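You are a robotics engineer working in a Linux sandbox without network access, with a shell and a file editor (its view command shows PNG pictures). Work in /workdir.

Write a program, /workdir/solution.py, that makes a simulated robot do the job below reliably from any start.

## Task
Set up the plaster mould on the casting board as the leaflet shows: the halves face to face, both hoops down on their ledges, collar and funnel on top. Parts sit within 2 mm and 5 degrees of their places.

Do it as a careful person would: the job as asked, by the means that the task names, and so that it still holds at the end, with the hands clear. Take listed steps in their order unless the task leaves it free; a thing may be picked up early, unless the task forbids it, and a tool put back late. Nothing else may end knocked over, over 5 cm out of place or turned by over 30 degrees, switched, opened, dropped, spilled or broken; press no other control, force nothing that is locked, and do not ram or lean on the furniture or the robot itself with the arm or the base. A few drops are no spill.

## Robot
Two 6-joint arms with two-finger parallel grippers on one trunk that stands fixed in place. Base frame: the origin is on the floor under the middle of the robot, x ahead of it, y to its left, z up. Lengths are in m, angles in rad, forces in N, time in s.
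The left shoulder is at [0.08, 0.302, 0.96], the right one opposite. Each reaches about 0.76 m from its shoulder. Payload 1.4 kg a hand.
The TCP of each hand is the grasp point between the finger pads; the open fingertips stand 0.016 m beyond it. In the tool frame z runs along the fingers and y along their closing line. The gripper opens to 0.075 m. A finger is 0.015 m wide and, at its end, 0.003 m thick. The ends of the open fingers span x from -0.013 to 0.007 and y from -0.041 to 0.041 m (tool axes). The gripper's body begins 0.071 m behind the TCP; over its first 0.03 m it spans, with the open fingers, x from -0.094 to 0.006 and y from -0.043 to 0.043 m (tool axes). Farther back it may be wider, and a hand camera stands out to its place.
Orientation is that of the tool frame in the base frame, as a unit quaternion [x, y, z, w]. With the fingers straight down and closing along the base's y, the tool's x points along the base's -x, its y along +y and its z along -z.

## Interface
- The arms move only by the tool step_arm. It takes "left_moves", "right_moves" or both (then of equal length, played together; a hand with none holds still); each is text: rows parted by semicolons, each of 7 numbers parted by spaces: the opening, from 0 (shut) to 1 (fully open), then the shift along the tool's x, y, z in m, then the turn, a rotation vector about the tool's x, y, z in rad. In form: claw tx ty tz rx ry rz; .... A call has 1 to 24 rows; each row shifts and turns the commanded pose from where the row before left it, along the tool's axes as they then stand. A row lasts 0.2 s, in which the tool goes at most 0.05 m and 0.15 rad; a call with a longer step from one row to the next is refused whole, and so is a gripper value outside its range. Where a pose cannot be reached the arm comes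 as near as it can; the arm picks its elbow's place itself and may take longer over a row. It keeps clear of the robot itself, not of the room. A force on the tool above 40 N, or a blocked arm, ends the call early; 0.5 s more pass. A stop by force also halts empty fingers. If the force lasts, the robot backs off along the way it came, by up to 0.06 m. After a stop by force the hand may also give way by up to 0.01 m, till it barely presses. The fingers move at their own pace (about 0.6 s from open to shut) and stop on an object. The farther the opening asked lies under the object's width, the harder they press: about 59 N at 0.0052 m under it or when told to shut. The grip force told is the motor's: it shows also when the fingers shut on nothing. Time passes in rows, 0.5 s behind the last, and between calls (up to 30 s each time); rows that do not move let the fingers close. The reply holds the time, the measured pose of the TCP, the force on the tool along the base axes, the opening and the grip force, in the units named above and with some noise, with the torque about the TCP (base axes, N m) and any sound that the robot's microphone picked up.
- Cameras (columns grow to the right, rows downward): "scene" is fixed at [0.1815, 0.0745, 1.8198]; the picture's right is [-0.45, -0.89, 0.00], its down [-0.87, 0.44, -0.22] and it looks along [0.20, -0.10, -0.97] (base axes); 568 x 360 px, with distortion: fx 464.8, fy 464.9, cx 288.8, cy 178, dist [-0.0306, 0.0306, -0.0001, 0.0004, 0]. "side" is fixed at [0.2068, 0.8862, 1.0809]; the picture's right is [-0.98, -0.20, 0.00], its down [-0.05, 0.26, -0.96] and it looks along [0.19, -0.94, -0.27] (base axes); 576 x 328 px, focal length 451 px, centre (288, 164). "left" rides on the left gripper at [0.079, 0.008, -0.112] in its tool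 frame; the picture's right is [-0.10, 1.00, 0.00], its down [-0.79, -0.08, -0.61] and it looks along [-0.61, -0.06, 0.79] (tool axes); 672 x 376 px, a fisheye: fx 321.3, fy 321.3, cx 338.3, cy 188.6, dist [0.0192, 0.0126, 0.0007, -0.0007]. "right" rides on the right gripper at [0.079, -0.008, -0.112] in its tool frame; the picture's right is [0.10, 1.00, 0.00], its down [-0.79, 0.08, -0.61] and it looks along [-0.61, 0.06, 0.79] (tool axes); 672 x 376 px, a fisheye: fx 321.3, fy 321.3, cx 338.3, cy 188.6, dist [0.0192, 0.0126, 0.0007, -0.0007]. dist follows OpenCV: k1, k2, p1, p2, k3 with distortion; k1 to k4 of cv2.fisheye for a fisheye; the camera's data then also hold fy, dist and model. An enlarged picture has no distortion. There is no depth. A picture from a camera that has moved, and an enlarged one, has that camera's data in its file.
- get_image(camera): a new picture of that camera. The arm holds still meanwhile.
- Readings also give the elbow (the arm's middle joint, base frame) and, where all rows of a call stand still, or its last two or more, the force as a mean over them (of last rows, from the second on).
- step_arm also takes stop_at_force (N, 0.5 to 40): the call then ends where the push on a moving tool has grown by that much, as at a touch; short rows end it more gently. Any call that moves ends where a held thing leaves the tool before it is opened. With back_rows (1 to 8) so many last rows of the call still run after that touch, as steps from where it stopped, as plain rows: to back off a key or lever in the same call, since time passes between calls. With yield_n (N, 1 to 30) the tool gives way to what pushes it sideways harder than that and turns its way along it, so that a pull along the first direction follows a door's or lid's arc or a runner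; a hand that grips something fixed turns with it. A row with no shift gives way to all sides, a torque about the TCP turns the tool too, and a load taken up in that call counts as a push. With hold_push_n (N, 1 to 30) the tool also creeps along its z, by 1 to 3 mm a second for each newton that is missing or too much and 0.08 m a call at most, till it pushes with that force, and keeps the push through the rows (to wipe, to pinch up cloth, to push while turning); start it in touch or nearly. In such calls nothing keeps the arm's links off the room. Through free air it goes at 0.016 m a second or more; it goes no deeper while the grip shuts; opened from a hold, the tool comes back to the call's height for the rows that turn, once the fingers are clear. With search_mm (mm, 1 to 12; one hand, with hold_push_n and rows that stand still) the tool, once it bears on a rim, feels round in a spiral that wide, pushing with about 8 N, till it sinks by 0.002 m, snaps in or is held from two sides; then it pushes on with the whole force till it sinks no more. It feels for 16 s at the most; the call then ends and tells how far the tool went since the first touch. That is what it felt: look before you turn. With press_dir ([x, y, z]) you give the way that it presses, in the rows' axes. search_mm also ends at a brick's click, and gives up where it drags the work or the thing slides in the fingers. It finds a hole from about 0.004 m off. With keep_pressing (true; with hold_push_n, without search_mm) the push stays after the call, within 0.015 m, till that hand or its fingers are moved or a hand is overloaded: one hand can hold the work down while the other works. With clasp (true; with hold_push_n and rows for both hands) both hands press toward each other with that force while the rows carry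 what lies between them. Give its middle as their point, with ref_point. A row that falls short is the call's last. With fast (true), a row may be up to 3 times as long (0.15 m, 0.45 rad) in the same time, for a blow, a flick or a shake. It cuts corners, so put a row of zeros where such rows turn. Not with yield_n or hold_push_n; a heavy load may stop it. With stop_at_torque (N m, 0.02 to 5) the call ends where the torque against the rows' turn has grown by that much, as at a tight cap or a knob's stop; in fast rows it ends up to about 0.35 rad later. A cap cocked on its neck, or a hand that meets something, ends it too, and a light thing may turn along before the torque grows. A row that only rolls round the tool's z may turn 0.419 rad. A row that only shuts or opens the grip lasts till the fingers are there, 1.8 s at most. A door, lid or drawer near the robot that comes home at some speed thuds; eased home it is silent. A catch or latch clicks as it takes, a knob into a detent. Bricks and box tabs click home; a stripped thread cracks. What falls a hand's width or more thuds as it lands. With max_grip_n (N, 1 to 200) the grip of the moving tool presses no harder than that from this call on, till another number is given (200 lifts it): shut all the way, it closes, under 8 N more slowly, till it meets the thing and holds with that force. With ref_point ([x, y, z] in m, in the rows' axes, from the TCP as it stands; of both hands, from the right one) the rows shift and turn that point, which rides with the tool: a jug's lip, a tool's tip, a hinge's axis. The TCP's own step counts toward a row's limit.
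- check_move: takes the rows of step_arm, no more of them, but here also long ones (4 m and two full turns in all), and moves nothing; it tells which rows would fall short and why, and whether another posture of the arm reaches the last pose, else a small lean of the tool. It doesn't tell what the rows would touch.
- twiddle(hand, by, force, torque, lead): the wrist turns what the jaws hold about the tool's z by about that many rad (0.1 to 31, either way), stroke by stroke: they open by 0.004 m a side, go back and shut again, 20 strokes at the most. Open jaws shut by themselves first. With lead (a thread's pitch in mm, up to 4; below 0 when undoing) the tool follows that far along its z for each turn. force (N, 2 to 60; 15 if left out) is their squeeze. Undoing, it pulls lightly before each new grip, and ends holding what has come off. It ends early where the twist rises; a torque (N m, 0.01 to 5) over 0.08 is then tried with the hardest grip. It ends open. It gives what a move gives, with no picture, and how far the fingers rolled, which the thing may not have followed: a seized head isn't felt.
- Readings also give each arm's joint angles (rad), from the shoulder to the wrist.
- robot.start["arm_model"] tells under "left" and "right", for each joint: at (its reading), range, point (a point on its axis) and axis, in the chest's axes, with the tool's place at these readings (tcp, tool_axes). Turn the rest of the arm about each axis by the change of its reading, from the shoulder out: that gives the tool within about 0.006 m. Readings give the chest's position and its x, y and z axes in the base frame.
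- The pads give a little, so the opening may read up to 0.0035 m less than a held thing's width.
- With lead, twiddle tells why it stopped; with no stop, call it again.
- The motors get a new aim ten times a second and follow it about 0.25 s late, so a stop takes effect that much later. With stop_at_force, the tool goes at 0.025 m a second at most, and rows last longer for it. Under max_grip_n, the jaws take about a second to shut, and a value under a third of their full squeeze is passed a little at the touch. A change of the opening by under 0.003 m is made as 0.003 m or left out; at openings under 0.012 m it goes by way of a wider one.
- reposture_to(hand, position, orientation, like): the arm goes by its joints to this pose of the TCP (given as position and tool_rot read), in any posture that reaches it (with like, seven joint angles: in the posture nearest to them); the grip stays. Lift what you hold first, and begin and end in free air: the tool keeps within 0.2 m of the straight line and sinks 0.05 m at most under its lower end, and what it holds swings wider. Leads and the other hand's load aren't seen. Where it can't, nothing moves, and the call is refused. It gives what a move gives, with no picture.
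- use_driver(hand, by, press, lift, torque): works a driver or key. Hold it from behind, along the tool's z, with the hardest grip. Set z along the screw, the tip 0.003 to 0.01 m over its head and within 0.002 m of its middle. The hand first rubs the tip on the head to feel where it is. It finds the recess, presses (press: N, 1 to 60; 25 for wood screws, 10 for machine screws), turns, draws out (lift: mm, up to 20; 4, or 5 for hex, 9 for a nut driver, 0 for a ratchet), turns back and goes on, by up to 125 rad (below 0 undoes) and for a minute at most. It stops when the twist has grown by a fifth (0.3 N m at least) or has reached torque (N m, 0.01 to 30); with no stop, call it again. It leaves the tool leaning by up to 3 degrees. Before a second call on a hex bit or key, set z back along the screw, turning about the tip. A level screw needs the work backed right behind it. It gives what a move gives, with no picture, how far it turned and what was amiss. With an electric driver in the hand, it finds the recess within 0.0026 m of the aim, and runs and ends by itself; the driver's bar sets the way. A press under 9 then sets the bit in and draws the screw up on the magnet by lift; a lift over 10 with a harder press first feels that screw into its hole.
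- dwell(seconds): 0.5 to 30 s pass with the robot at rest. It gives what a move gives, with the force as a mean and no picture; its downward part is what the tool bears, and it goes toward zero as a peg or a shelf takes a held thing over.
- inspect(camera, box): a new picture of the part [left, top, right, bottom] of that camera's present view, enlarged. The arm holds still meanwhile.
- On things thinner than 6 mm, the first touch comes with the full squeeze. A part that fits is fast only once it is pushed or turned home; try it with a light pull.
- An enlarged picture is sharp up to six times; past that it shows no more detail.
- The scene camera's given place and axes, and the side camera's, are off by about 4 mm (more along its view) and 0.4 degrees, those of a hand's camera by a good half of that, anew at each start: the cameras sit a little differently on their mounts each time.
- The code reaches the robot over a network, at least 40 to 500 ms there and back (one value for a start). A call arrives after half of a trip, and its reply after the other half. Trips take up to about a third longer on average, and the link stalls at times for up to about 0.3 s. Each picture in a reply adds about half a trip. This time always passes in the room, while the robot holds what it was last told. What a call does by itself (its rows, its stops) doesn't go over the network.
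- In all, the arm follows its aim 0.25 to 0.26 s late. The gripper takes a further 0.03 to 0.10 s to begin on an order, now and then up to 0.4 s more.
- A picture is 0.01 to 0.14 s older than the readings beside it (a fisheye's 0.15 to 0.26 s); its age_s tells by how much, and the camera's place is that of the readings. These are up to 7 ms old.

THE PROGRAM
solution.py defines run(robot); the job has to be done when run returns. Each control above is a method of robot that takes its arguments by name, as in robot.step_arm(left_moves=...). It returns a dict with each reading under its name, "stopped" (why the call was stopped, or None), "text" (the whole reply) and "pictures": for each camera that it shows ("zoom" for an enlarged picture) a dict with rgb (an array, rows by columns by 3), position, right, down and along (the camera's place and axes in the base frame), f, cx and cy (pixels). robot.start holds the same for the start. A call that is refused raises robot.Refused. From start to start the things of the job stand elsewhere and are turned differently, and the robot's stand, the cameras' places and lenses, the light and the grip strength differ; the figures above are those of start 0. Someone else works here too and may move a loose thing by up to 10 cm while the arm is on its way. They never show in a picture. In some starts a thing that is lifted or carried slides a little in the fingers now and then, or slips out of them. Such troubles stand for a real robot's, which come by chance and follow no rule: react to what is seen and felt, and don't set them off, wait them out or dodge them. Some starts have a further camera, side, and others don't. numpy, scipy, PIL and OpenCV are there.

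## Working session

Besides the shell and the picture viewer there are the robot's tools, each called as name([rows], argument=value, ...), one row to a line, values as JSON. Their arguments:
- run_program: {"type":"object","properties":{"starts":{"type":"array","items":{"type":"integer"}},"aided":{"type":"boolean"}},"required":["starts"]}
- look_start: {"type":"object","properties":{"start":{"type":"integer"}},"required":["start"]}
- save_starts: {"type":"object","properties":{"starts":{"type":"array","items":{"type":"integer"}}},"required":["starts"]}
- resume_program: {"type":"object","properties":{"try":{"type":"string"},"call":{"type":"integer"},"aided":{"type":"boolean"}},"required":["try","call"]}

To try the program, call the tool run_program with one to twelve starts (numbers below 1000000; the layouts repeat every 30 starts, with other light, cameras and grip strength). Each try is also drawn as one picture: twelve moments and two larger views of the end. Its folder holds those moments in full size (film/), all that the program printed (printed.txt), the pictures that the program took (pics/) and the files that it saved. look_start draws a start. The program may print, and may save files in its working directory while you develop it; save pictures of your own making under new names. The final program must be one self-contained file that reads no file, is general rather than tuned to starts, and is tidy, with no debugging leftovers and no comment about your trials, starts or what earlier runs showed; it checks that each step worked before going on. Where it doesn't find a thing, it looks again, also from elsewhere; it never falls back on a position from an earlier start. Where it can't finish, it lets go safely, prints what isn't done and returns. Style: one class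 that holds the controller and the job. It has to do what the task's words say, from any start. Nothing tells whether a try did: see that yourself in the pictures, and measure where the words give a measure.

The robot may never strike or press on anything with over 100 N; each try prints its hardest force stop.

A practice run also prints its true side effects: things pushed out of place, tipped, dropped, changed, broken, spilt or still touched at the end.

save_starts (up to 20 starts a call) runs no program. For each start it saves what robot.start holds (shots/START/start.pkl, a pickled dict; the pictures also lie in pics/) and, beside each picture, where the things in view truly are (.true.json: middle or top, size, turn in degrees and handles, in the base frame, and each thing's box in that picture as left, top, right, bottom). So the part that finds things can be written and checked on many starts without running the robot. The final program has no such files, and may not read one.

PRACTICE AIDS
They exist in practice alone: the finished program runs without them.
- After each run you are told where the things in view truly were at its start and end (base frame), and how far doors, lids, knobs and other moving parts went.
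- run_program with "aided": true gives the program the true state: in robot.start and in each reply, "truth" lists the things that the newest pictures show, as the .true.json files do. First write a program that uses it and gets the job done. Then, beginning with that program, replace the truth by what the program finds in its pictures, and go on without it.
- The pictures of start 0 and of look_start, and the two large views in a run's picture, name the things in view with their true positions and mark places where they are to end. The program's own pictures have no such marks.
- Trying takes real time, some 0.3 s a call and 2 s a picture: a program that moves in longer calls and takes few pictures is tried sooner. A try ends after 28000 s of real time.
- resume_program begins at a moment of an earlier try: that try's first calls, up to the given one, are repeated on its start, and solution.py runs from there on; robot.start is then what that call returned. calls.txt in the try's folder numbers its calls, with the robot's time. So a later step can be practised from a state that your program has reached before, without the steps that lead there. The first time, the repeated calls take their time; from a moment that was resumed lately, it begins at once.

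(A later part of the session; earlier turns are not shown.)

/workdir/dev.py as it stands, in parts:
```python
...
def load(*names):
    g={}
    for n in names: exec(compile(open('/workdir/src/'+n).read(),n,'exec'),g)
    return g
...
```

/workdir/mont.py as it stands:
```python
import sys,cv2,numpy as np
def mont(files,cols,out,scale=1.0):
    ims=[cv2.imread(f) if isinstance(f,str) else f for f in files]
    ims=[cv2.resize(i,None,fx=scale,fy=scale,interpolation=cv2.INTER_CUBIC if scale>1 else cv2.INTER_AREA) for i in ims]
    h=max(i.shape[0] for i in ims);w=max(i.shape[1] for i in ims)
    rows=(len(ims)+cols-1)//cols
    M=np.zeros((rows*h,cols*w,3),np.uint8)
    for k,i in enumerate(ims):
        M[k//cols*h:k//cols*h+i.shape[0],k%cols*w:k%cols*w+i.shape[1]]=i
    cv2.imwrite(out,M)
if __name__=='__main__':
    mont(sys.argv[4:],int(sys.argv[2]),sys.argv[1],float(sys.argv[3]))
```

```bash
cd /workdir && cat cal_fing.py dev.py kin.py explib.py cal_arm.py cal_arm2.py; cat solution.py; ls -la /tmp/a.png
```

```text
from dev import *
from mont import mont
globals().update(load('a_base.py','b_paints.py','c_vision.py'))
MT={'left':pose([.0794,.0078,-.1119],Rotation.from_rotvec([-0.4964,-0.5474,1.6015]).as_matrix()),'right':pose([.0795,-.0078,-.1111],Rotation.from_rotvec([-0.5335,-0.4837,1.4153]).as_matrix())}
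EST={(9,'right'):[-2.43,-.88,-1],(17,'left'):[.2,-3.2,.5],(17,'right'):[.9,-.76,-2.8],(29,'left'):[-1.4,1.2,2.2],(29,'right'):[-2.4,-3.6,3]}
ax=[Plot(-100,20,-90,25),Plot(-80,80,-100,25),Plot(-100,100,-60,60,3)]
for (s,h),e in EST.items():
    P=[pickle.load(open(f,'rb'))[0] for f in sorted(glob.glob(f'runs/009_start{s}/v*_{h}.pkl'))]
    g=np.percentile([p['rgb'].max(2) for p in P],80,axis=0);v=make_view(P[0]);v.pose=shifted(MT[h],np.array(e)*MM)
    m=(g<135).astype(np.uint8);c=max(cv2.findContours(m,cv2.RETR_EXTERNAL,cv2.CHAIN_APPROX_NONE)[0],key=len)[:,0].astype(float)
    R=rays_through(v,c);o=v.pose[:3,3]
    for sg in (1,-1):
        t=(sg*.0375-o[1])/R[:,1];X=(o+t[:,None]*R)*1e3;k=(t>0);ax[0].dots(X[k,0],X[k,2],(255,0,0) if sg>0 else (0,0,255))
    t=(.006-o[0])/R[:,0];X=(o+t[:,None]*R)*1e3;k=t>0;ax[1].dots(X[k,1]*(1 if h=='left' else -1),X[k,2],(255,0,0) if h=='left' else (0,0,255))
    t=(-.071-o[2])/R[:,2];X=(o+t[:,None]*R)*1e3;k=t>0;ax[2].dots(X[k,1]*(1 if h=='left' else -1),X[k,0],(255,0,0) if h=='left' else (0,0,255))
cv2.imwrite('/tmp/a.png',np.hstack([np.pad(a.im,((0,500-a.im.shape[0]),(0,0),(0,0))) for a in ax]))
import numpy as np,cv2,pickle,glob,sys,time
np.set_printoptions(suppress=True,linewidth=200,precision=2)
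def load(*names):
    g={}
    for n in names: exec(compile(open('/workdir/src/'+n).read(),n,'exec'),g)
    return g
def overlay(view,edges,project,scale=1):
    im=np.ascontiguousarray(view.rgb[:,:,::-1].astype(np.uint8))
    if scale!=1: im=cv2.resize(im,None,fx=scale,fy=scale,interpolation=cv2.INTER_CUBIC)
    for u,m,s,o in zip(edges.pixels,edges.miss,edges.strength,edges.outline):
        ok=abs(m)<1.3 and s>0
        c=((0,200,0) if o else (255,120,0)) if ok else ((0,0,255) if o else (255,0,255))
        cv2.circle(im,tuple(np.round(((u+.5)*scale-.5)*8).astype(int)),9,c,-1,cv2.LINE_AA,3)
    return im
class Plot:
    def __init__(s,x0,x1,y0,y1,k=4,step=10):
        s.x0,s.y1,s.k=x0,y1,k;s.im=np.full((int((y1-y0)*k),int((x1-x0)*k),3),255,np.uint8)
        for x in range(int(x0)//step*step,int(x1)+1,step): cv2.line(s.im,s.p(x,y0),s.p(x,y1),(215,215,215));(x//step)%2==0 and cv2.putText(s.im,str(x),s.p(x,y0+1),0,.35,(0,0,0))
        for y in range(int(y0)//step*step,int(y1)+1,step): cv2.line(s.im,s.p(x0,y),s.p(x1,y),(215,215,215));cv2.putText(s.im,str(y),s.p(x0,y),0,.35,(0,0,0))
    def p(s,x,y): return (int(np.clip((x-s.x0)*s.k,-9e3,9e3)),int(np.clip((s.y1-y)*s.k,-9e3,9e3)))
    def dots(s,X,Y,c):
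        for x,y in zip(X,Y): cv2.circle(s.im,s.p(x,y),0,c,-1)
import numpy as np
from scipy.spatial.transform import Rotation as Rot
SIGN={'left':1.0,'right':-1.0}
LO=np.array([-2.583,-1.536,0.035,-1.536,0.035,-2.059]);HI=np.array([3.019,2.059,3.054,1.536,3.107,2.059])
def rx(a):
    c,s=np.cos(a),np.sin(a);return np.array([[1,0,0],[0,c,-s],[0,s,c]])
def ry(a):
    c,s=np.cos(a),np.sin(a);return np.array([[c,0,s],[0,1,0],[-s,0,c]])
def rz(a):
    c,s=np.cos(a),np.sin(a);return np.array([[c,-s,0],[s,c,0],[0,0,1]])
DOWN=np.diag([-1.,1,-1])
def fk(h,q):
    s=SIGN[h];R=rz(-s*q[0]);p=np.array([0.06,0.3*s,0.96])+R@[0.02,0,0]
    R=R@ry(q[1]);p=p+R@[0,0,0.264]
    R=R@ry(q[2]-np.pi/2);p=p+R@[0.245,0,0.06]
    R=R@ry(q[3]-np.pi/2);p=p+R@[0,0,-0.074]
    R=R@rx(s*(q[4]-np.pi/2))@rz(s*q[5]);p=p+R@[-0.044,0,-0.1663]
    T=np.eye(4);T[:3,:3]=R@DOWN;T[:3,3]=p
    return T
def ik(h,T):
    s=SIGN[h];R=T[...,:3,:3]
    w=T[...,:3,3]-0.044*R[...,:,0]-0.1663*R[...,:,2]-[0.06,0.3*s,0.96]
    a=np.arctan2(w[...,1],w[...,0]);c,n=np.cos(a),np.sin(a)
    z=R[...,:,2];zr=c*z[...,0]+n*z[...,1];zl=-n*z[...,0]+c*z[...,1]
    b=np.arcsin(np.clip(zl,-1,1));pitch=np.arctan2(-zr,-z[...,2])
    r=np.hypot(w[...,0],w[...,1])-0.02+0.074*np.sin(pitch);u=w[...,2]+0.074*np.cos(pitch)
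    L1,L2=0.264,np.hypot(0.245,0.06);d=np.hypot(r,u)
    ce=(d*d-L1*L1-L2*L2)/(2*L1*L2);e=np.arccos(np.clip(ce,-1,1))
    q2=np.arctan2(r,u)-np.arctan2(L2*np.sin(e),L1+L2*np.cos(e))
    q3=e+np.arctan2(0.06,0.245);q4=pitch+np.pi-q2-q3
    x=-R[...,:,0];xr=c*x[...,0]+n*x[...,1];xl=-n*x[...,0]+c*x[...,1]
    x1=np.cos(pitch)*xr-np.sin(pitch)*x[...,2];z1=np.sin(pitch)*xr+np.cos(pitch)*x[...,2]
    roll=np.arctan2(np.cos(b)*xl+np.sin(b)*z1,x1)
    q=np.stack([-s*a,q2,q3,q4,np.pi/2+s*b,s*roll],-1)
    return q,L1+L2-d
def tool(p,yaw,lean):
    T=np.eye(4);T[:3,:3]=rz(yaw)@ry(-lean)@DOWN;T[:3,3]=p;return T
def margin(h,T):
    q,spare=ik(h,T)
    return np.minimum(np.minimum(q-LO,HI-q).min(-1)-0.08,(spare-0.008)*10)
import pickle,time,cv2
def pose_of(r,h):
    T=np.eye(4);T[:3,:3]=Rot.from_quat(r[h+'_tool_rot']).as_matrix();T[:3,3]=r[h+'_position'];return T
class X:
    def __init__(s,robot):
        s.robot=robot;s.r=robot.start;s.cmd={h:pose_of(s.r,h) for h in SIGN};s.grip={h:1.0 for h in SIGN};s.log=[]
    def rows(s,h,Ts,**kw):
        out=[]
        for T in Ts:
            D=np.linalg.inv(s.cmd[h])@T;s.cmd[h]=T
            out.append('%.4f '%s.grip[h]+' '.join('%.6f'%v for v in [*D[:3,3],*Rot.from_matrix(D[:3,:3]).as_rotvec()]))
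        for i in range(0,len(out),24):
            s.r=s.robot.step_arm(**{h+'_moves':';'.join(out[i:i+24])},**kw)
            for l in s.r['text'].split('\n'):
                if not l.startswith(('t:','left_','right_','chest',h+' joints allow')): print('   >>',l)
        s.log.append((h,s.cmd[h].copy(),{k:v for k,v in s.r.items() if k!='pictures'}))
        return s.r
    def line(s,h,T,step=0.03,still=0,**kw):
        A=s.cmd[h];rv=Rot.from_matrix(A[:3,:3].T@T[:3,:3]).as_rotvec()
        n=int(max(1,np.ceil(np.linalg.norm(T[:3,3]-A[:3,3])/step),np.ceil(np.linalg.norm(rv)/0.12)));Ts=[]
        for k in range(1,n+1):
            M=np.eye(4);M[:3,:3]=A[:3,:3]@Rot.from_rotvec(rv*k/n).as_matrix();M[:3,3]=A[:3,3]+(T[:3,3]-A[:3,3])*k/n;Ts.append(M)
        return s.rows(h,Ts+[T]*still,**kw)
    def joint(s,h,q,still=0):
        q0=ik(h,s.cmd[h])[0];n=int(np.ceil(max(np.abs(q-q0).max(),1e-3)/0.06))
        return s.rows(h,[fk(h,q0+(q-q0)*k/n) for k in range(1,n+1)]+[fk(h,q)]*still)
    def err(s,h):
        T=pose_of(s.r,h);qc=ik(h,s.cmd[h])[0];qr=np.delete(s.r[h+'_joint angles'],2)
        return 'dp %s dq %s dq2 %s F %s'%(np.round((T[:3,3]-s.cmd[h][:3,3])*1e3,1),np.round((qr-qc)*1e3),np.round((ik(h,T)[0]-qr)*1e3,1),s.r[h+'_wrist_force'])
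    def shot(s,cam,box,name):
        r=s.robot.inspect(camera=cam,box=box) if box else s.robot.get_image(camera=cam)
        p=r['pictures']['zoom' if box else cam]
        pickle.dump((p,s.cmd.copy(),{k:v for k,v in s.r.items() if k!='pictures'}),open(name+'.pkl','wb'));cv2.imwrite(name+'.png',p['rgb'][:,:,::-1])
def pix(p,P):
    v=(np.array(P)-p['position'])@np.array([p['right'],p['down'],p['along']]).T
    return np.array([p['cx'],p['cy']])+p['f']*v[:2]/v[2]
from dev import *
from mont import mont
import kin
globals().update(load('a_base.py','b_paints.py','c_vision.py','d_shapes.py'))
L=pickle.load(open('layouts.pkl','rb'))
KIND={'casting board':'board','plaster mould foot':'foot','plaster mould half':'half','blue mould hoop':'blue','red mould hoop':'red','plaster mould collar':'collar','yellow funnel':'funnel','funnel holder':'holder'}
def world(s):
    return [Record(kind=KIND[t['name']],shape=SHAPES[KIND[t['name']]],pose=pose([*t['centre'][:2],t['foot_top_z'][0]],turn(2,t['yaw']*DEG))) for t in L[s%30] if t['name'] in KIND]
def fingers(T,opening=37.5):
    s=[]
    for k in (1,-1):
        Y=lambda a,b:sorted((k*a,k*b))
        s.append(solid('robot',ring(-96,9,*Y(opening-2,opening+32),-75),ring(-16,9,*Y(opening-2,opening+6),19)))
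    s.append(box('robot',-96,10,-70,70,-110,-68))
    return Record(shape=shape(s),pose=T)
def read_pose(r,h): return pose(r[h+'_position'],Rotation.from_quat(r[h+'_tool_rot']).as_matrix())
if __name__=='__main__':
  D={}
  for s in (9,17,23,29):
    B=world(s);n=len(B);data=[]
    for f in sorted(glob.glob(f'runs/009_start{s}/v*.pkl')):
        p,cmd,r=pickle.load(open(f,'rb'));h=f[:-4].split('_')[-1];v=make_view(p)
        data.append(Record(v=v,h=h,r=r,cmd=cmd[h],T=read_pose(r,h),eye=v.pose,f=f))
    for h in ('left','right'):
        M=np.array([inverse(d.T)@d.eye for d in data if d.h==h])
        if len(M): print(s,h,len(M),'f',[d.v.f for d in data if d.h==h][0],'mount',M.mean(0)[:3,3]*1e3,M.std(0)[:3,3]*1e3)
    for it in range(4):
        acc={i:[] for i in range(n)}
        for d in data:
            BB=B+[fingers(d.v.pose@inverse(d.eye)@d.T)]
            res=fit([d.v],BB,{i:np.diag([.5*MM,.5*MM,0,0,0,.4*DEG])*(1 if it<3 else .1) for i in range(n)},np.diag([8*MM]*3+[3*DEG]*3),[9,5,3] if it==0 else [3],coarse=0 if it else 70,carried=[n])
            d.v.pose=res.eye;d.sup=sum(b.support*b.count for b in res.bodies.values())/sum(b.count for b in res.bodies.values());d.cov=res.eye_covariance
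            for i,b in res.bodies.items():
                if b.count>60 and b.support>.6: acc[i].append(gap(B[i].pose,b.pose))
        for i in acc:
            if acc[i]: B[i].pose=nudged(B[i].pose,np.mean(acc[i],0)*1.3)
    print('support',np.round([d.sup for d in data],2))
    D[s]=[dict(h=d.h,q=np.delete(d.r[d.h+'_joint angles'],2),read=d.eye,true=d.v.pose,T=d.T,cmd=d.cmd,sup=d.sup,cov=d.cov) for d in data]
  pickle.dump(D,open('armdata.pkl','wb'))
from dev import *
import kin
globals().update(load('a_base.py'))
from scipy.optimize import least_squares
D=pickle.load(open('armdata.pkl','rb'))
for d in D[17][:8]:
    M=inverse(d['T'])@d['read'];print(M[:3,3]*1e3,M[:3,:3].T@(d['T'][:3,:3].T@[0,0,1]),(kin.fk(d['h'],d['q'])[:3,3]-d['T'][:3,3])*1e3,gap(d['read'],d['true'])/[MM,MM,MM,DEG,DEG,DEG])
def grav(h,q):
    # gravity torque about each joint from lumped masses
    def pts(q):
        s=kin.SIGN[h];R=kin.rz(-s*q[0]);p=np.array([0.06,0.3*s,0.96])+R@[0.02,0,0];o=[]
        R=R@kin.ry(q[1]);o.append(p+R@[0,0,.132]);p=p+R@[0,0,.264]
        R=R@kin.ry(q[2]-np.pi/2);o.append(p+R@[.12,0,.05]);p=p+R@[.245,0,.06]
        R=R@kin.ry(q[3]-np.pi/2);o.append(p+R@[0.01,0,-.055]);p=p+R@[0,0,-.074]
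        R=R@kin.rx(s*(q[4]-np.pi/2))@kin.rz(s*q[5]);o.append(p+R@[-.01,0,-.05])
        return np.array(o)[:,2]@[1.47,.98,.47,1.0]*9.81
    return np.array([-(pts(q+1e-5*e)-pts(q))/1e-5 for e in np.eye(6)])
for s in D:
  for h in ('left','right'):
    X=[d for d in D[s] if d['h']==h and d['sup']>.7]
    if len(X)<12: continue
    for d in X:
        d['M']=inverse(d['T'])@d['read']
    Mm=np.mean([d['M'] for d in X],0);Mm[:3,:3]=Rotation.from_matrix(Mm[:3,:3]).as_matrix()
    for d in X:
        T=d['T'].copy();T[:3,:3]=d['read'][:3,:3]@Mm[:3,:3].T;d['qq']=kin.ik(h,T)[0];d['g']=grav(h,d['qq']);d['e']=kin.ik(h,d['cmd'])[0]-d['qq']
    for mode in ('off','off+g','off+g+sg','off+g+sg+bl','off+g+sg+bl+gain'):
        def res(x,pr=True):
            o=[]
            for d in X:
                dq=x[:6]*DEG+('g' in mode.split('+'))*x[6:12]*d['g']*1e-3+('sg' in mode)*x[24:30]*np.tanh(d['g']/.05)*1e-3+('bl' in mode)*x[30:36]*np.clip(d['e']/.004,-1,1)*1e-3+('gain' in mode)*x[36:42]*(d['qq']-[0,.7,1.3,1.2,1.57,0])*1e-3
                C=pose(x[12:15]*MM,Rotation.from_rotvec(x[15:18]*DEG).as_matrix())@kin.fk(h,d['qq']+dq)@nudged(Mm,x[18:24]*[MM,MM,MM,DEG,DEG,DEG])
                o.append(gap(C,d['true'])/[MM,MM,MM,.2*DEG,.2*DEG,.2*DEG])
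            return np.r_[np.ravel(o),x/np.r_[[3]*6,[10]*6,[1]*3,[.1]*3,[4]*3,[.3]*3,[10]*18]] if pr else np.array(o)
        x=least_squares(res,np.zeros(42)).x;r=res(x,False)
        print(s,h,mode,'rms mm',r[:,:3].std(0),'deg',r[:,3:].std(0)*.2)
        if mode in('off+g','off+g+sg+bl+gain'): print('     off',x[:6],'g',x[6:12],'mount',x[18:24]);
        if 'gain' in mode: print('     sg',x[24:30],'bl',x[30:36],'gain',x[36:])
import numpy as np
from scipy.spatial.transform import Rotation as Rot
SIGN={'left':1.0,'right':-1.0}
LO=np.array([-2.583,-1.536,0.035,-1.536,0.035,-2.059]);HI=np.array([3.019,2.059,3.054,1.536,3.107,2.059])
def rx(a):
    c,s=np.cos(a),np.sin(a);return np.array([[1,0,0],[0,c,-s],[0,s,c]])
def ry(a):
    c,s=np.cos(a),np.sin(a);return np.array([[c,0,s],[0,1,0],[-s,0,c]])
def rz(a):
    c,s=np.cos(a),np.sin(a);return np.array([[c,-s,0],[s,c,0],[0,0,1]])
DOWN=np.diag([-1.,1,-1])
def fk(h,q):
    s=SIGN[h];R=rz(-s*q[0]);p=np.array([0.06,0.3*s,0.96])+R@[0.02,0,0]
    R=R@ry(q[1]);p=p+R@[0,0,0.264]
    R=R@ry(q[2]-np.pi/2);p=p+R@[0.245,0,0.06]
    R=R@ry(q[3]-np.pi/2);p=p+R@[0,0,-0.074]
    R=R@rx(s*(q[4]-np.pi/2))@rz(s*q[5]);p=p+R@[-0.044,0,-0.1663]
    T=np.eye(4);T[:3,:3]=R@DOWN;T[:3,3]=p
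    return T
def ik(h,T):
    s=SIGN[h];R=T[...,:3,:3]
    w=T[...,:3,3]-0.044*R[...,:,0]-0.1663*R[...,:,2]-[0.06,0.3*s,0.96]
    a=np.arctan2(w[...,1],w[...,0]);c,n=np.cos(a),np.sin(a)
    z=R[...,:,2];zr=c*z[...,0]+n*z[...,1];zl=-n*z[...,0]+c*z[...,1]
    b=np.arcsin(np.clip(zl,-1,1));pitch=np.arctan2(-zr,-z[...,2])
    r=np.hypot(w[...,0],w[...,1])-0.02+0.074*np.sin(pitch);u=w[...,2]+0.074*np.cos(pitch)
    L1,L2=0.264,np.hypot(0.245,0.06);d=np.hypot(r,u)
    ce=(d*d-L1*L1-L2*L2)/(2*L1*L2);e=np.arccos(np.clip(ce,-1,1))
    q2=np.arctan2(r,u)-np.arctan2(L2*np.sin(e),L1+L2*np.cos(e))
    q3=e+np.arctan2(0.06,0.245);q4=pitch+np.pi-q2-q3
    x=-R[...,:,0];xr=c*x[...,0]+n*x[...,1];xl=-n*x[...,0]+c*x[...,1]
    x1=np.cos(pitch)*xr-np.sin(pitch)*x[...,2];z1=np.sin(pitch)*xr+np.cos(pitch)*x[...,2]
    roll=np.arctan2(np.cos(b)*xl+np.sin(b)*z1,x1)
    q=np.stack([-s*a,q2,q3,q4,np.pi/2+s*b,s*roll],-1)
    return q,L1+L2-d
def tool(p,yaw,lean):
    T=np.eye(4);T[:3,:3]=rz(yaw)@ry(-lean)@DOWN;T[:3,3]=p;return T
def margin(h,T):
    q,spare=ik(h,T)
    return np.minimum(np.minimum(q-LO,HI-q).min(-1)-0.08,(spare-0.008)*10)
import pickle,time,cv2
def pose_of(r,h):
    T=np.eye(4);T[:3,:3]=Rot.from_quat(r[h+'_tool_rot']).as_matrix();T[:3,3]=r[h+'_position'];return T
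class X:
    def __init__(s,robot):
        s.robot=robot;s.r=robot.start;s.cmd={h:pose_of(s.r,h) for h in SIGN};s.grip={h:1.0 for h in SIGN};s.log=[]
    def rows(s,h,Ts,**kw):
        out=[]
        for T in Ts:
            D=np.linalg.inv(s.cmd[h])@T;s.cmd[h]=T
            out.append('%.4f '%s.grip[h]+' '.join('%.6f'%v for v in [*D[:3,3],*Rot.from_matrix(D[:3,:3]).as_rotvec()]))
        for i in range(0,len(out),24):
            s.r=s.robot.step_arm(**{h+'_moves':';'.join(out[i:i+24])},**kw)
            for l in s.r['text'].split('\n'):
                if not l.startswith(('t:','left_','right_','chest',h+' joints allow')): print('   >>',l)
        s.log.append((h,s.cmd[h].copy(),{k:v for k,v in s.r.items() if k!='pictures'}))
        return s.r
    def line(s,h,T,step=0.03,still=0,**kw):
        A=s.cmd[h];rv=Rot.from_matrix(A[:3,:3].T@T[:3,:3]).as_rotvec()
        n=int(max(1,np.ceil(np.linalg.norm(T[:3,3]-A[:3,3])/step),np.ceil(np.linalg.norm(rv)/0.12)));Ts=[]
        for k in range(1,n+1):
            M=np.eye(4);M[:3,:3]=A[:3,:3]@Rot.from_rotvec(rv*k/n).as_matrix();M[:3,3]=A[:3,3]+(T[:3,3]-A[:3,3])*k/n;Ts.append(M)
        return s.rows(h,Ts+[T]*still,**kw)
    def joint(s,h,q,still=0):
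        q0=ik(h,s.cmd[h])[0];n=int(np.ceil(max(np.abs(q-q0).max(),1e-3)/0.06))
        return s.rows(h,[fk(h,q0+(q-q0)*k/n) for k in range(1,n+1)]+[fk(h,q)]*still)
    def err(s,h):
        T=pose_of(s.r,h);qc=ik(h,s.cmd[h])[0];qr=np.delete(s.r[h+'_joint angles'],2)
        return 'dp %s dq %s dq2 %s F %s'%(np.round((T[:3,3]-s.cmd[h][:3,3])*1e3,1),np.round((qr-qc)*1e3),np.round((ik(h,T)[0]-qr)*1e3,1),s.r[h+'_wrist_force'])
    def shot(s,cam,box,name):
        r=s.robot.inspect(camera=cam,box=box) if box else s.robot.get_image(camera=cam)
        p=r['pictures']['zoom' if box else cam]
        pickle.dump((p,s.cmd.copy(),{k:v for k,v in s.r.items() if k!='pictures'}),open(name+'.pkl','wb'));cv2.imwrite(name+'.png',p['rgb'][:,:,::-1])
def pix(p,P):
    v=(np.array(P)-p['position'])@np.array([p['right'],p['down'],p['along']]).T
    return np.array([p['cx'],p['cy']])+p['f']*v[:2]/v[2]
def run(robot):
    np.set_printoptions(suppress=True,linewidth=200)
    x=X(robot)
    truth={}
    for t in robot.start['truth']: truth.setdefault(t['name'],t)
    B=np.array(truth['casting board']['centre'])
    park=np.array([-0.9,0.0,1.45,1.45,1.57,0])
    rng=np.random.default_rng(1)
    for h in SIGN: x.joint(h,park)
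    x.shot('scene',[0,0,568,360],'scene')
    k=0
    for h in SIGN:
        n=0
        for tries in range(20000):
            T=tool([0,0,0],rng.uniform(-2.6,2.6),rng.uniform(-.5,.9));v=T[:3,:3]@np.array([-.61,0,.79])
            T[:3,3]=B+np.r_[rng.uniform(-.05,.05,2),0]-rng.uniform(.1,.2)*v
            cam=T[:3,3]+T[:3,:3]@[.09,0,-.125]
            if margin(h,T)<0 or T[2,3]<0.875 or cam[2]<0.89 or T[0,3]>0.52 or T[0,3]<0.25 or cam[0]>0.55: continue
            q0=ik(h,x.cmd[h])[0];q1=ik(h,T)[0];path=[fk(h,q0+(q1-q0)*s) for s in np.linspace(0,1,12)]
            if min(p[2,3] for p in path)<0.87 or (n and max(p[0,3] for p in path)>0.55): continue
            x.joint(h,q1,still=2);x.shot(h,[150,0,526,376],'v%03d_%s'%(k,h));k+=1;n+=1
            if n%3==0:
                x.joint(h,q1+rng.choice([-1,1],6)*0.03,still=2);x.shot(h,[150,0,526,376],'v%03d_%s'%(k,h));k+=1
            if n==12: break
        x.joint(h,park)
    x.shot('scene',[0,0,568,360],'scene2')
-rw-r--r-- 1 agent agent 111676 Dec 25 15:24 /tmp/a.png
```

View /workdir/start0/pics/000_scene.png

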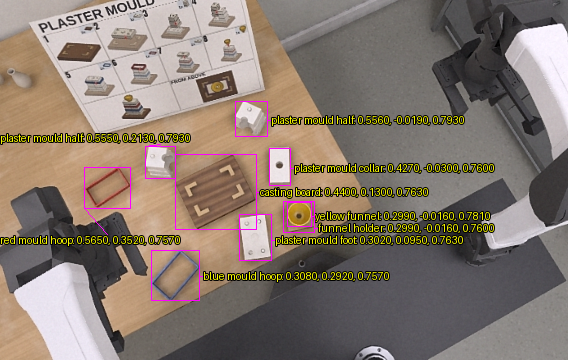

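View /tmp/a.png

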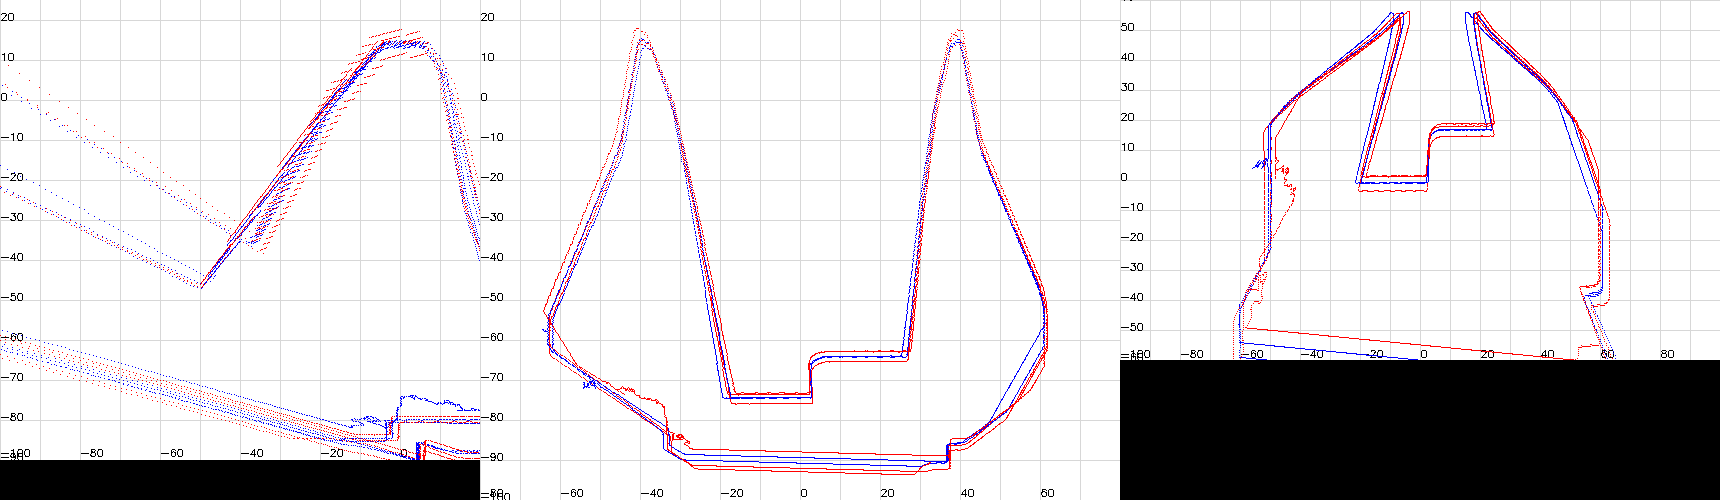

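```bash
cd /workdir && ls runs/009_start17 runs/004_start0 runs/004_start0/pics runs/008_start0 | head -120; python3 -c "
import pickle
L=pickle.load(open('layouts.pkl','rb'))
for t in L[0]: print(t)
"
```

```text
runs/004_start0:
calls.txt
film
film.png
leaf.png
leaf1.png
leaf2.png
leaf3.png
leaf4.png
p1.png
p2.png
p3.png
pics
printed.txt
s1.png
s2.png
s3.png
s4.png
solution.py

runs/004_start0/pics:
000_left.json
000_left.png
000_right.json
000_right.png
000_scene.json
000_scene.png
000_side.json
000_side.png
001_zoom.json
001_zoom.png
002_zoom.json
002_zoom.png
003_zoom.json
003_zoom.png
004_zoom.json
004_zoom.png
005_zoom.json
005_zoom.png
006_zoom.json
006_zoom.png
007_zoom.json
007_zoom.png
008_zoom.json
008_zoom.png
009_zoom.json
009_zoom.png
010_zoom.json
010_zoom.png
011_zoom.json
011_zoom.png
012_zoom.json
012_zoom.png

runs/008_start0:
c01_half.pkl
c01_half.png
c03_half.pkl
c03_half.png
c05_board.pkl
c05_board.png
c07_collar.pkl
c07_collar.png
c09_funnel.pkl
c09_funnel.png
calls.txt
d00_half.pkl
d00_half.png
d02_half.pkl
d02_half.png
d04_board.pkl
d04_board.png
d06_collar.pkl
d06_collar.png
d08_funnel.pkl
d08_funnel.png
film
film.png
g_0.pkl
g_0.png
g_1.pkl
g_1.png
pics
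printed.txt
s_cleat.pkl
s_cleat.png
s_foot.pkl
s_foot.png
s_funnel.pkl
s_funnel.png
s_half_bot.pkl
s_half_bot.png
s_half_top.pkl
s_half_top.png
s_halfb.pkl
s_halfb.png
solution.py

runs/009_start17:
calls.txt
film
film.png
pics
printed.txt
scene.pkl
scene.png
scene2.pkl
scene2.png
solution.py
v000_left.pkl
v000_left.png
v001_left.pkl
v001_left.png
v002_left.pkl
v002_left.png
v003_left.pkl
v003_left.png
v004_left.pkl
v004_left.png
v005_left.pkl
{'name': 'casting board', 'centre': [0.44, 0.13, 0.763], 'size': [0.15, 0.12, 0.026], 'yaw': -90.0, 'tilt': 0, 'foot_top_z': [0.75, 0.776], 'box': [144, 102, 267, 187]}
{'name': 'plaster mould foot', 'centre': [0.302, 0.095, 0.763], 'size': [0.096, 0.058, 0.026], 'yaw': -19.0, 'tilt': 0, 'foot_top_z': [0.75, 0.776], 'box': [121, 11, 188, 105]}
{'name': 'plaster mould half', 'centre': [0.555, 0.213, 0.793], 'size': [0.048, 0.058, 0.086], 'yaw': 57.0, 'tilt': 0, 'foot_top_z': [0.75, 0.836], 'box': [262, 184, 297, 251]}
{'name': 'plaster mould half', 'centre': [0.556, -0.019, 0.793], 'size': [0.048, 0.058, 0.086], 'yaw': -53.0, 'tilt': 0, 'foot_top_z': [0.75, 0.836], 'box': [120, 192, 173, 254]}
{'name': 'blue mould hoop', 'centre': [0.308, 0.292, 0.757], 'size': [0.097, 0.059, 0.014], 'yaw': -67.0, 'tilt': 0, 'foot_top_z': [0.75, 0.764], 'box': [258, 1, 358, 81]}
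{'name': 'red mould hoop', 'centre': [0.565, 0.352, 0.757], 'size': [0.091, 0.053, 0.014], 'yaw': -82.0, 'tilt': 0, 'foot_top_z': [0.75, 0.764], 'box': [333, 184, 394, 223]}
{'name': 'plaster mould collar', 'centre': [0.427, -0.03, 0.76], 'size': [0.084, 0.046, 0.02], 'yaw': 154.0, 'tilt': 0, 'foot_top_z': [0.75, 0.77], 'box': [98, 118, 134, 179]}
{'name': 'yellow funnel', 'centre': [0.299, -0.016, 0.781], 'size': [0.052, 0.052, 0.048], 'yaw': -105.0, 'tilt': 0, 'foot_top_z': [0.757, 0.805], 'box': [55, 59, 99, 108]}
{'name': 'funnel holder', 'centre': [0.299, -0.016, 0.76], 'size': [0.06, 0.06, 0.021], 'yaw': -105.0, 'tilt': 0, 'foot_top_z': [0.75, 0.771], 'box': [62, 41, 123, 105]}
```

```bash
cd /workdir && python3 mont.py /tmp/a.png 3 0.8 runs/009_start17/v000_left.png runs/009_start17/v003_left.png runs/008_start0/g_0.png runs/008_start0/g_1.png runs/004_start0/leaf.png runs/008_start0/s_foot.png; cat runs/008_start0/printed.txt | head -30; tail -25 runs/008_start0/solution.py
```

```text
skip funnel -0.06346519668061294
        p=r['pictures']['zoom' if box else cam]
        pickle.dump((p,s.cmd.copy(),{k:v for k,v in s.r.items() if k!='pictures'}),open(name+'.pkl','wb'));cv2.imwrite(name+'.png',p['rgb'][:,:,::-1])
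def pix(p,P):
    v=(np.array(P)-p['position'])@np.array([p['right'],p['down'],p['along']]).T
    return np.array([p['cx'],p['cy']])+p['f']*v[:2]/v[2]
def run(robot):
    np.set_printoptions(suppress=True,linewidth=200)
    x=X(robot);h='left'
    side=robot.start['pictures']['side']
    def zs(P,w,name):
        u=pix(side,P);x.shot('side',[int(u[0]-w),int(u[1]-w*.57),int(u[0]+w),int(u[1]+w*.57)],name)
    zs([.555,.213,.815],48,'s_half_top');zs([.555,.213,.775],48,'s_half_bot');zs([.556,-.019,.793],48,'s_halfb');zs([.44,.17,.77],48,'s_cleat');zs([.299,-.016,.78],48,'s_funnel');zs([.302,.095,.77],48,'s_foot')
    for k,(P,y,l) in enumerate([([.33,.33,.87],0,0),([.33,.33,.87],-1.4,0)]):
        x.line(h,tool(P,y,l),still=2);zs(np.array(P)+[0,0,.09],190,'g_%d'%k)
    x.line(h,tool([.42,.33,.9],0,0.1))
    k=0
    for name,P,y,l,d,boxes in [('half',[.555,.213,.80],-0.58,0.7,.06,[[268,118,408,258]]),('half',[.555,.213,.81],-0.58,0.2,.07,[[268,118,408,258]]),
         ('board',[.44,.13,.77],-1.57,0.5,.07,[[268,118,408,258]]),('collar',[.427,-.03,.76],-1.0,0.1,.08,[[268,118,408,258]]),('funnel',[.299,-.016,.785],-1.0,0.3,.09,[[268,118,408,258]]),('funnel',[.299,-.016,.785],-1.0,-0.3,.07,[[268,118,408,258]])]:
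        T=tool([0,0,0],y,l);v=T[:3,:3]@np.array([-.61,-.06,.79]);T[:3,3]=np.array(P)-d*v
        U=T.copy();U[2,3]=max(U[2,3],0.87)
        if margin(h,U)<-0.05: print('skip',name,margin(h,U));continue
        V=x.cmd[h].copy();V[2,3]=max(V[2,3],0.87);x.line(h,V)
        x.joint(h,ik(h,U)[0]);x.line(h,T,still=2)
        for b in boxes: x.shot(h,b,'d%02d_%s'%(k,name));k+=1
        x.shot(h,[188,38,488,338],'c%02d_%s'%(k,name));k+=1
```

View /tmp/a.png

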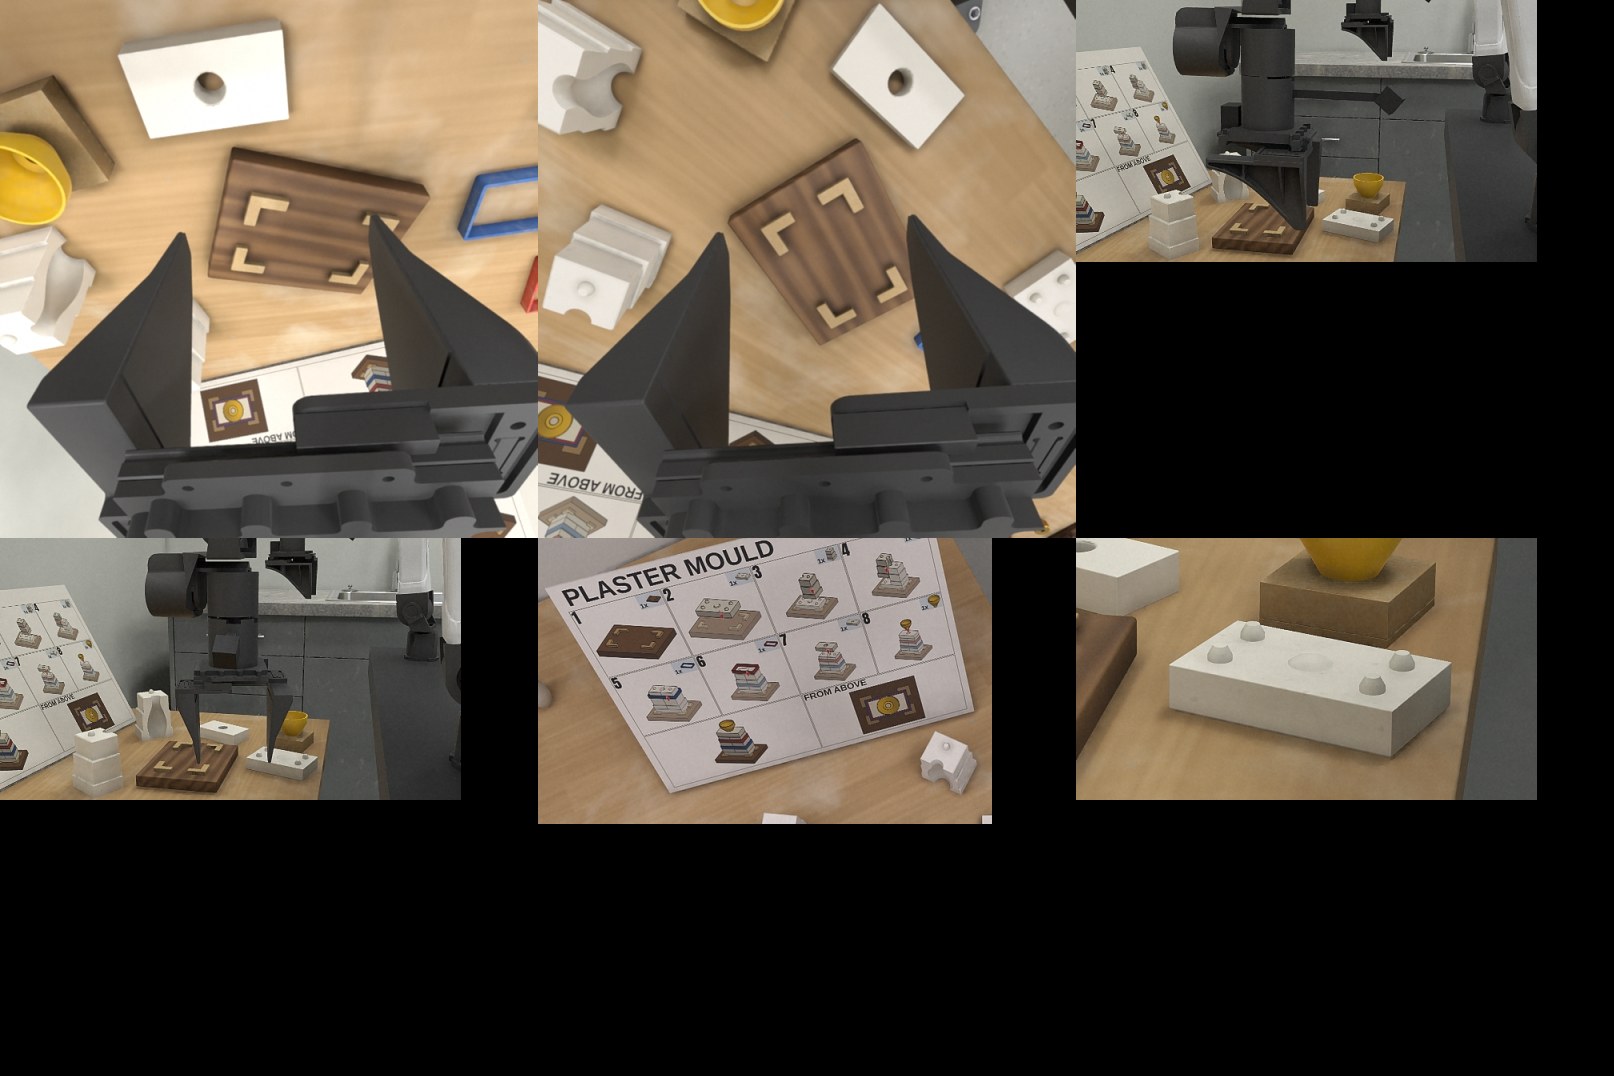

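```bash
cd /workdir && python3 -c "
import pickle,numpy as np,collections
L=pickle.load(open('layouts.pkl','rb'))
K=('casting board','plaster mould foot','plaster mould half','blue mould hoop','red mould hoop','plaster mould collar','yellow funnel','funnel holder')
c=collections.Counter(t['name'] for s in L for t in L[s]);print(c)
for s in L:
    P=np.array([t['centre'] for t in L[s] if t['name'] in K])
    o=[(t['name'][:10],t['centre'][:2],t['yaw'],t['size'],round(float(np.linalg.norm(P[:,:2]-t['centre'][:2],axis=1).min()),2)) for t in L[s] if t['name'] not in K]
    print(s,len(P),o[:3])
"
python3 mont.py /tmp/a.png 2 1.3 runs/009_start{9,17,23,29}/scene.png
```

```text
Counter({'plaster mould half': 60, 'casting board': 30, 'plaster mould foot': 30, 'blue mould hoop': 30, 'red mould hoop': 30, 'plaster mould collar': 30, 'yellow funnel': 30, 'funnel holder': 29, 'plaster mould leaflet': 7, 'brass thumb nut': 4})
0 9 []
1 9 [('plaster mo', [0.668, 0.285], -42.0, [0.42, 0.193, 0.265], 0.22)]
2 9 []
3 9 [('brass thum', [0.62, 0.467], 90.0, [0.024, 0.024, 0.014], 0.36)]
4 9 []
5 9 []
6 9 []
7 9 []
8 9 []
9 9 []
10 9 [('brass thum', [0.57, 0.567], 90.0, [0.024, 0.024, 0.014], 0.38), ('brass thum', [0.63, 0.567], 90.0, [0.024, 0.024, 0.014], 0.39)]
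11 9 [('plaster mo', [0.693, -0.096], -89.0, [0.42, 0.193, 0.265], 0.16)]
12 9 []
13 9 []
14 9 []
15 9 [('plaster mo', [0.702, 0.039], -89.0, [0.42, 0.193, 0.265], 0.18)]
16 9 []
17 9 [('plaster mo', [0.704, 0.061], -75.0, [0.42, 0.193, 0.265], 0.27)]
18 9 []
19 9 []
20 9 [('plaster mo', [0.74, 0.09], -87.0, [0.42, 0.193, 0.265], 0.22)]
21 9 []
22 8 []
23 9 [('plaster mo', [0.701, -0.056], -92.0, [0.42, 0.193, 0.265], 0.27)]
24 9 []
25 9 []
26 9 []
27 9 [('plaster mo', [0.694, 0.027], -83.0, [0.42, 0.193, 0.265], 0.26)]
28 9 [('brass thum', [0.67, 0.467], 90.0, [0.024, 0.024, 0.014], 0.31)]
29 9 []
```

View /tmp/a.png

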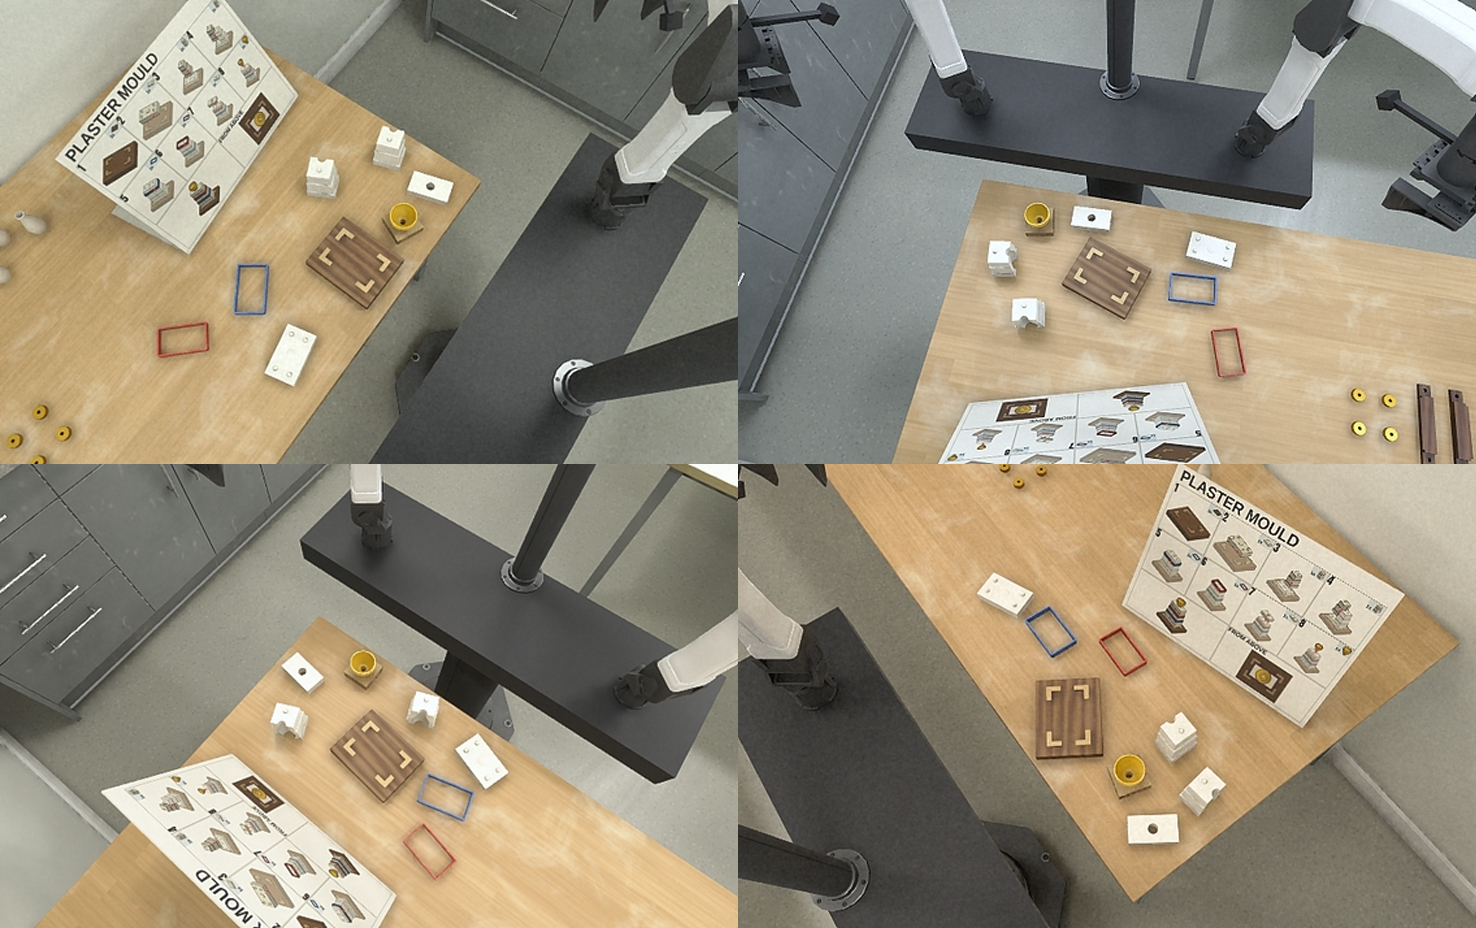

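```bash
cd /workdir && python3 -c "
from mont import mont
mont(['shots/%d/pics/000_scene.png'%s for s in (1,2,3,5,6,10,11,12,15,18,22,26)],4,'/tmp/b.png',0.72)"; ls shots/1 shots/1/pics
```

```text
shots/1:
pics
start.pkl

shots/1/pics:
000_left.json
000_left.png
000_left.true.json
000_right.json
000_right.png
000_right.true.json
000_scene.json
000_scene.png
000_scene.true.json
000_side.json
000_side.png
000_side.true.json
```

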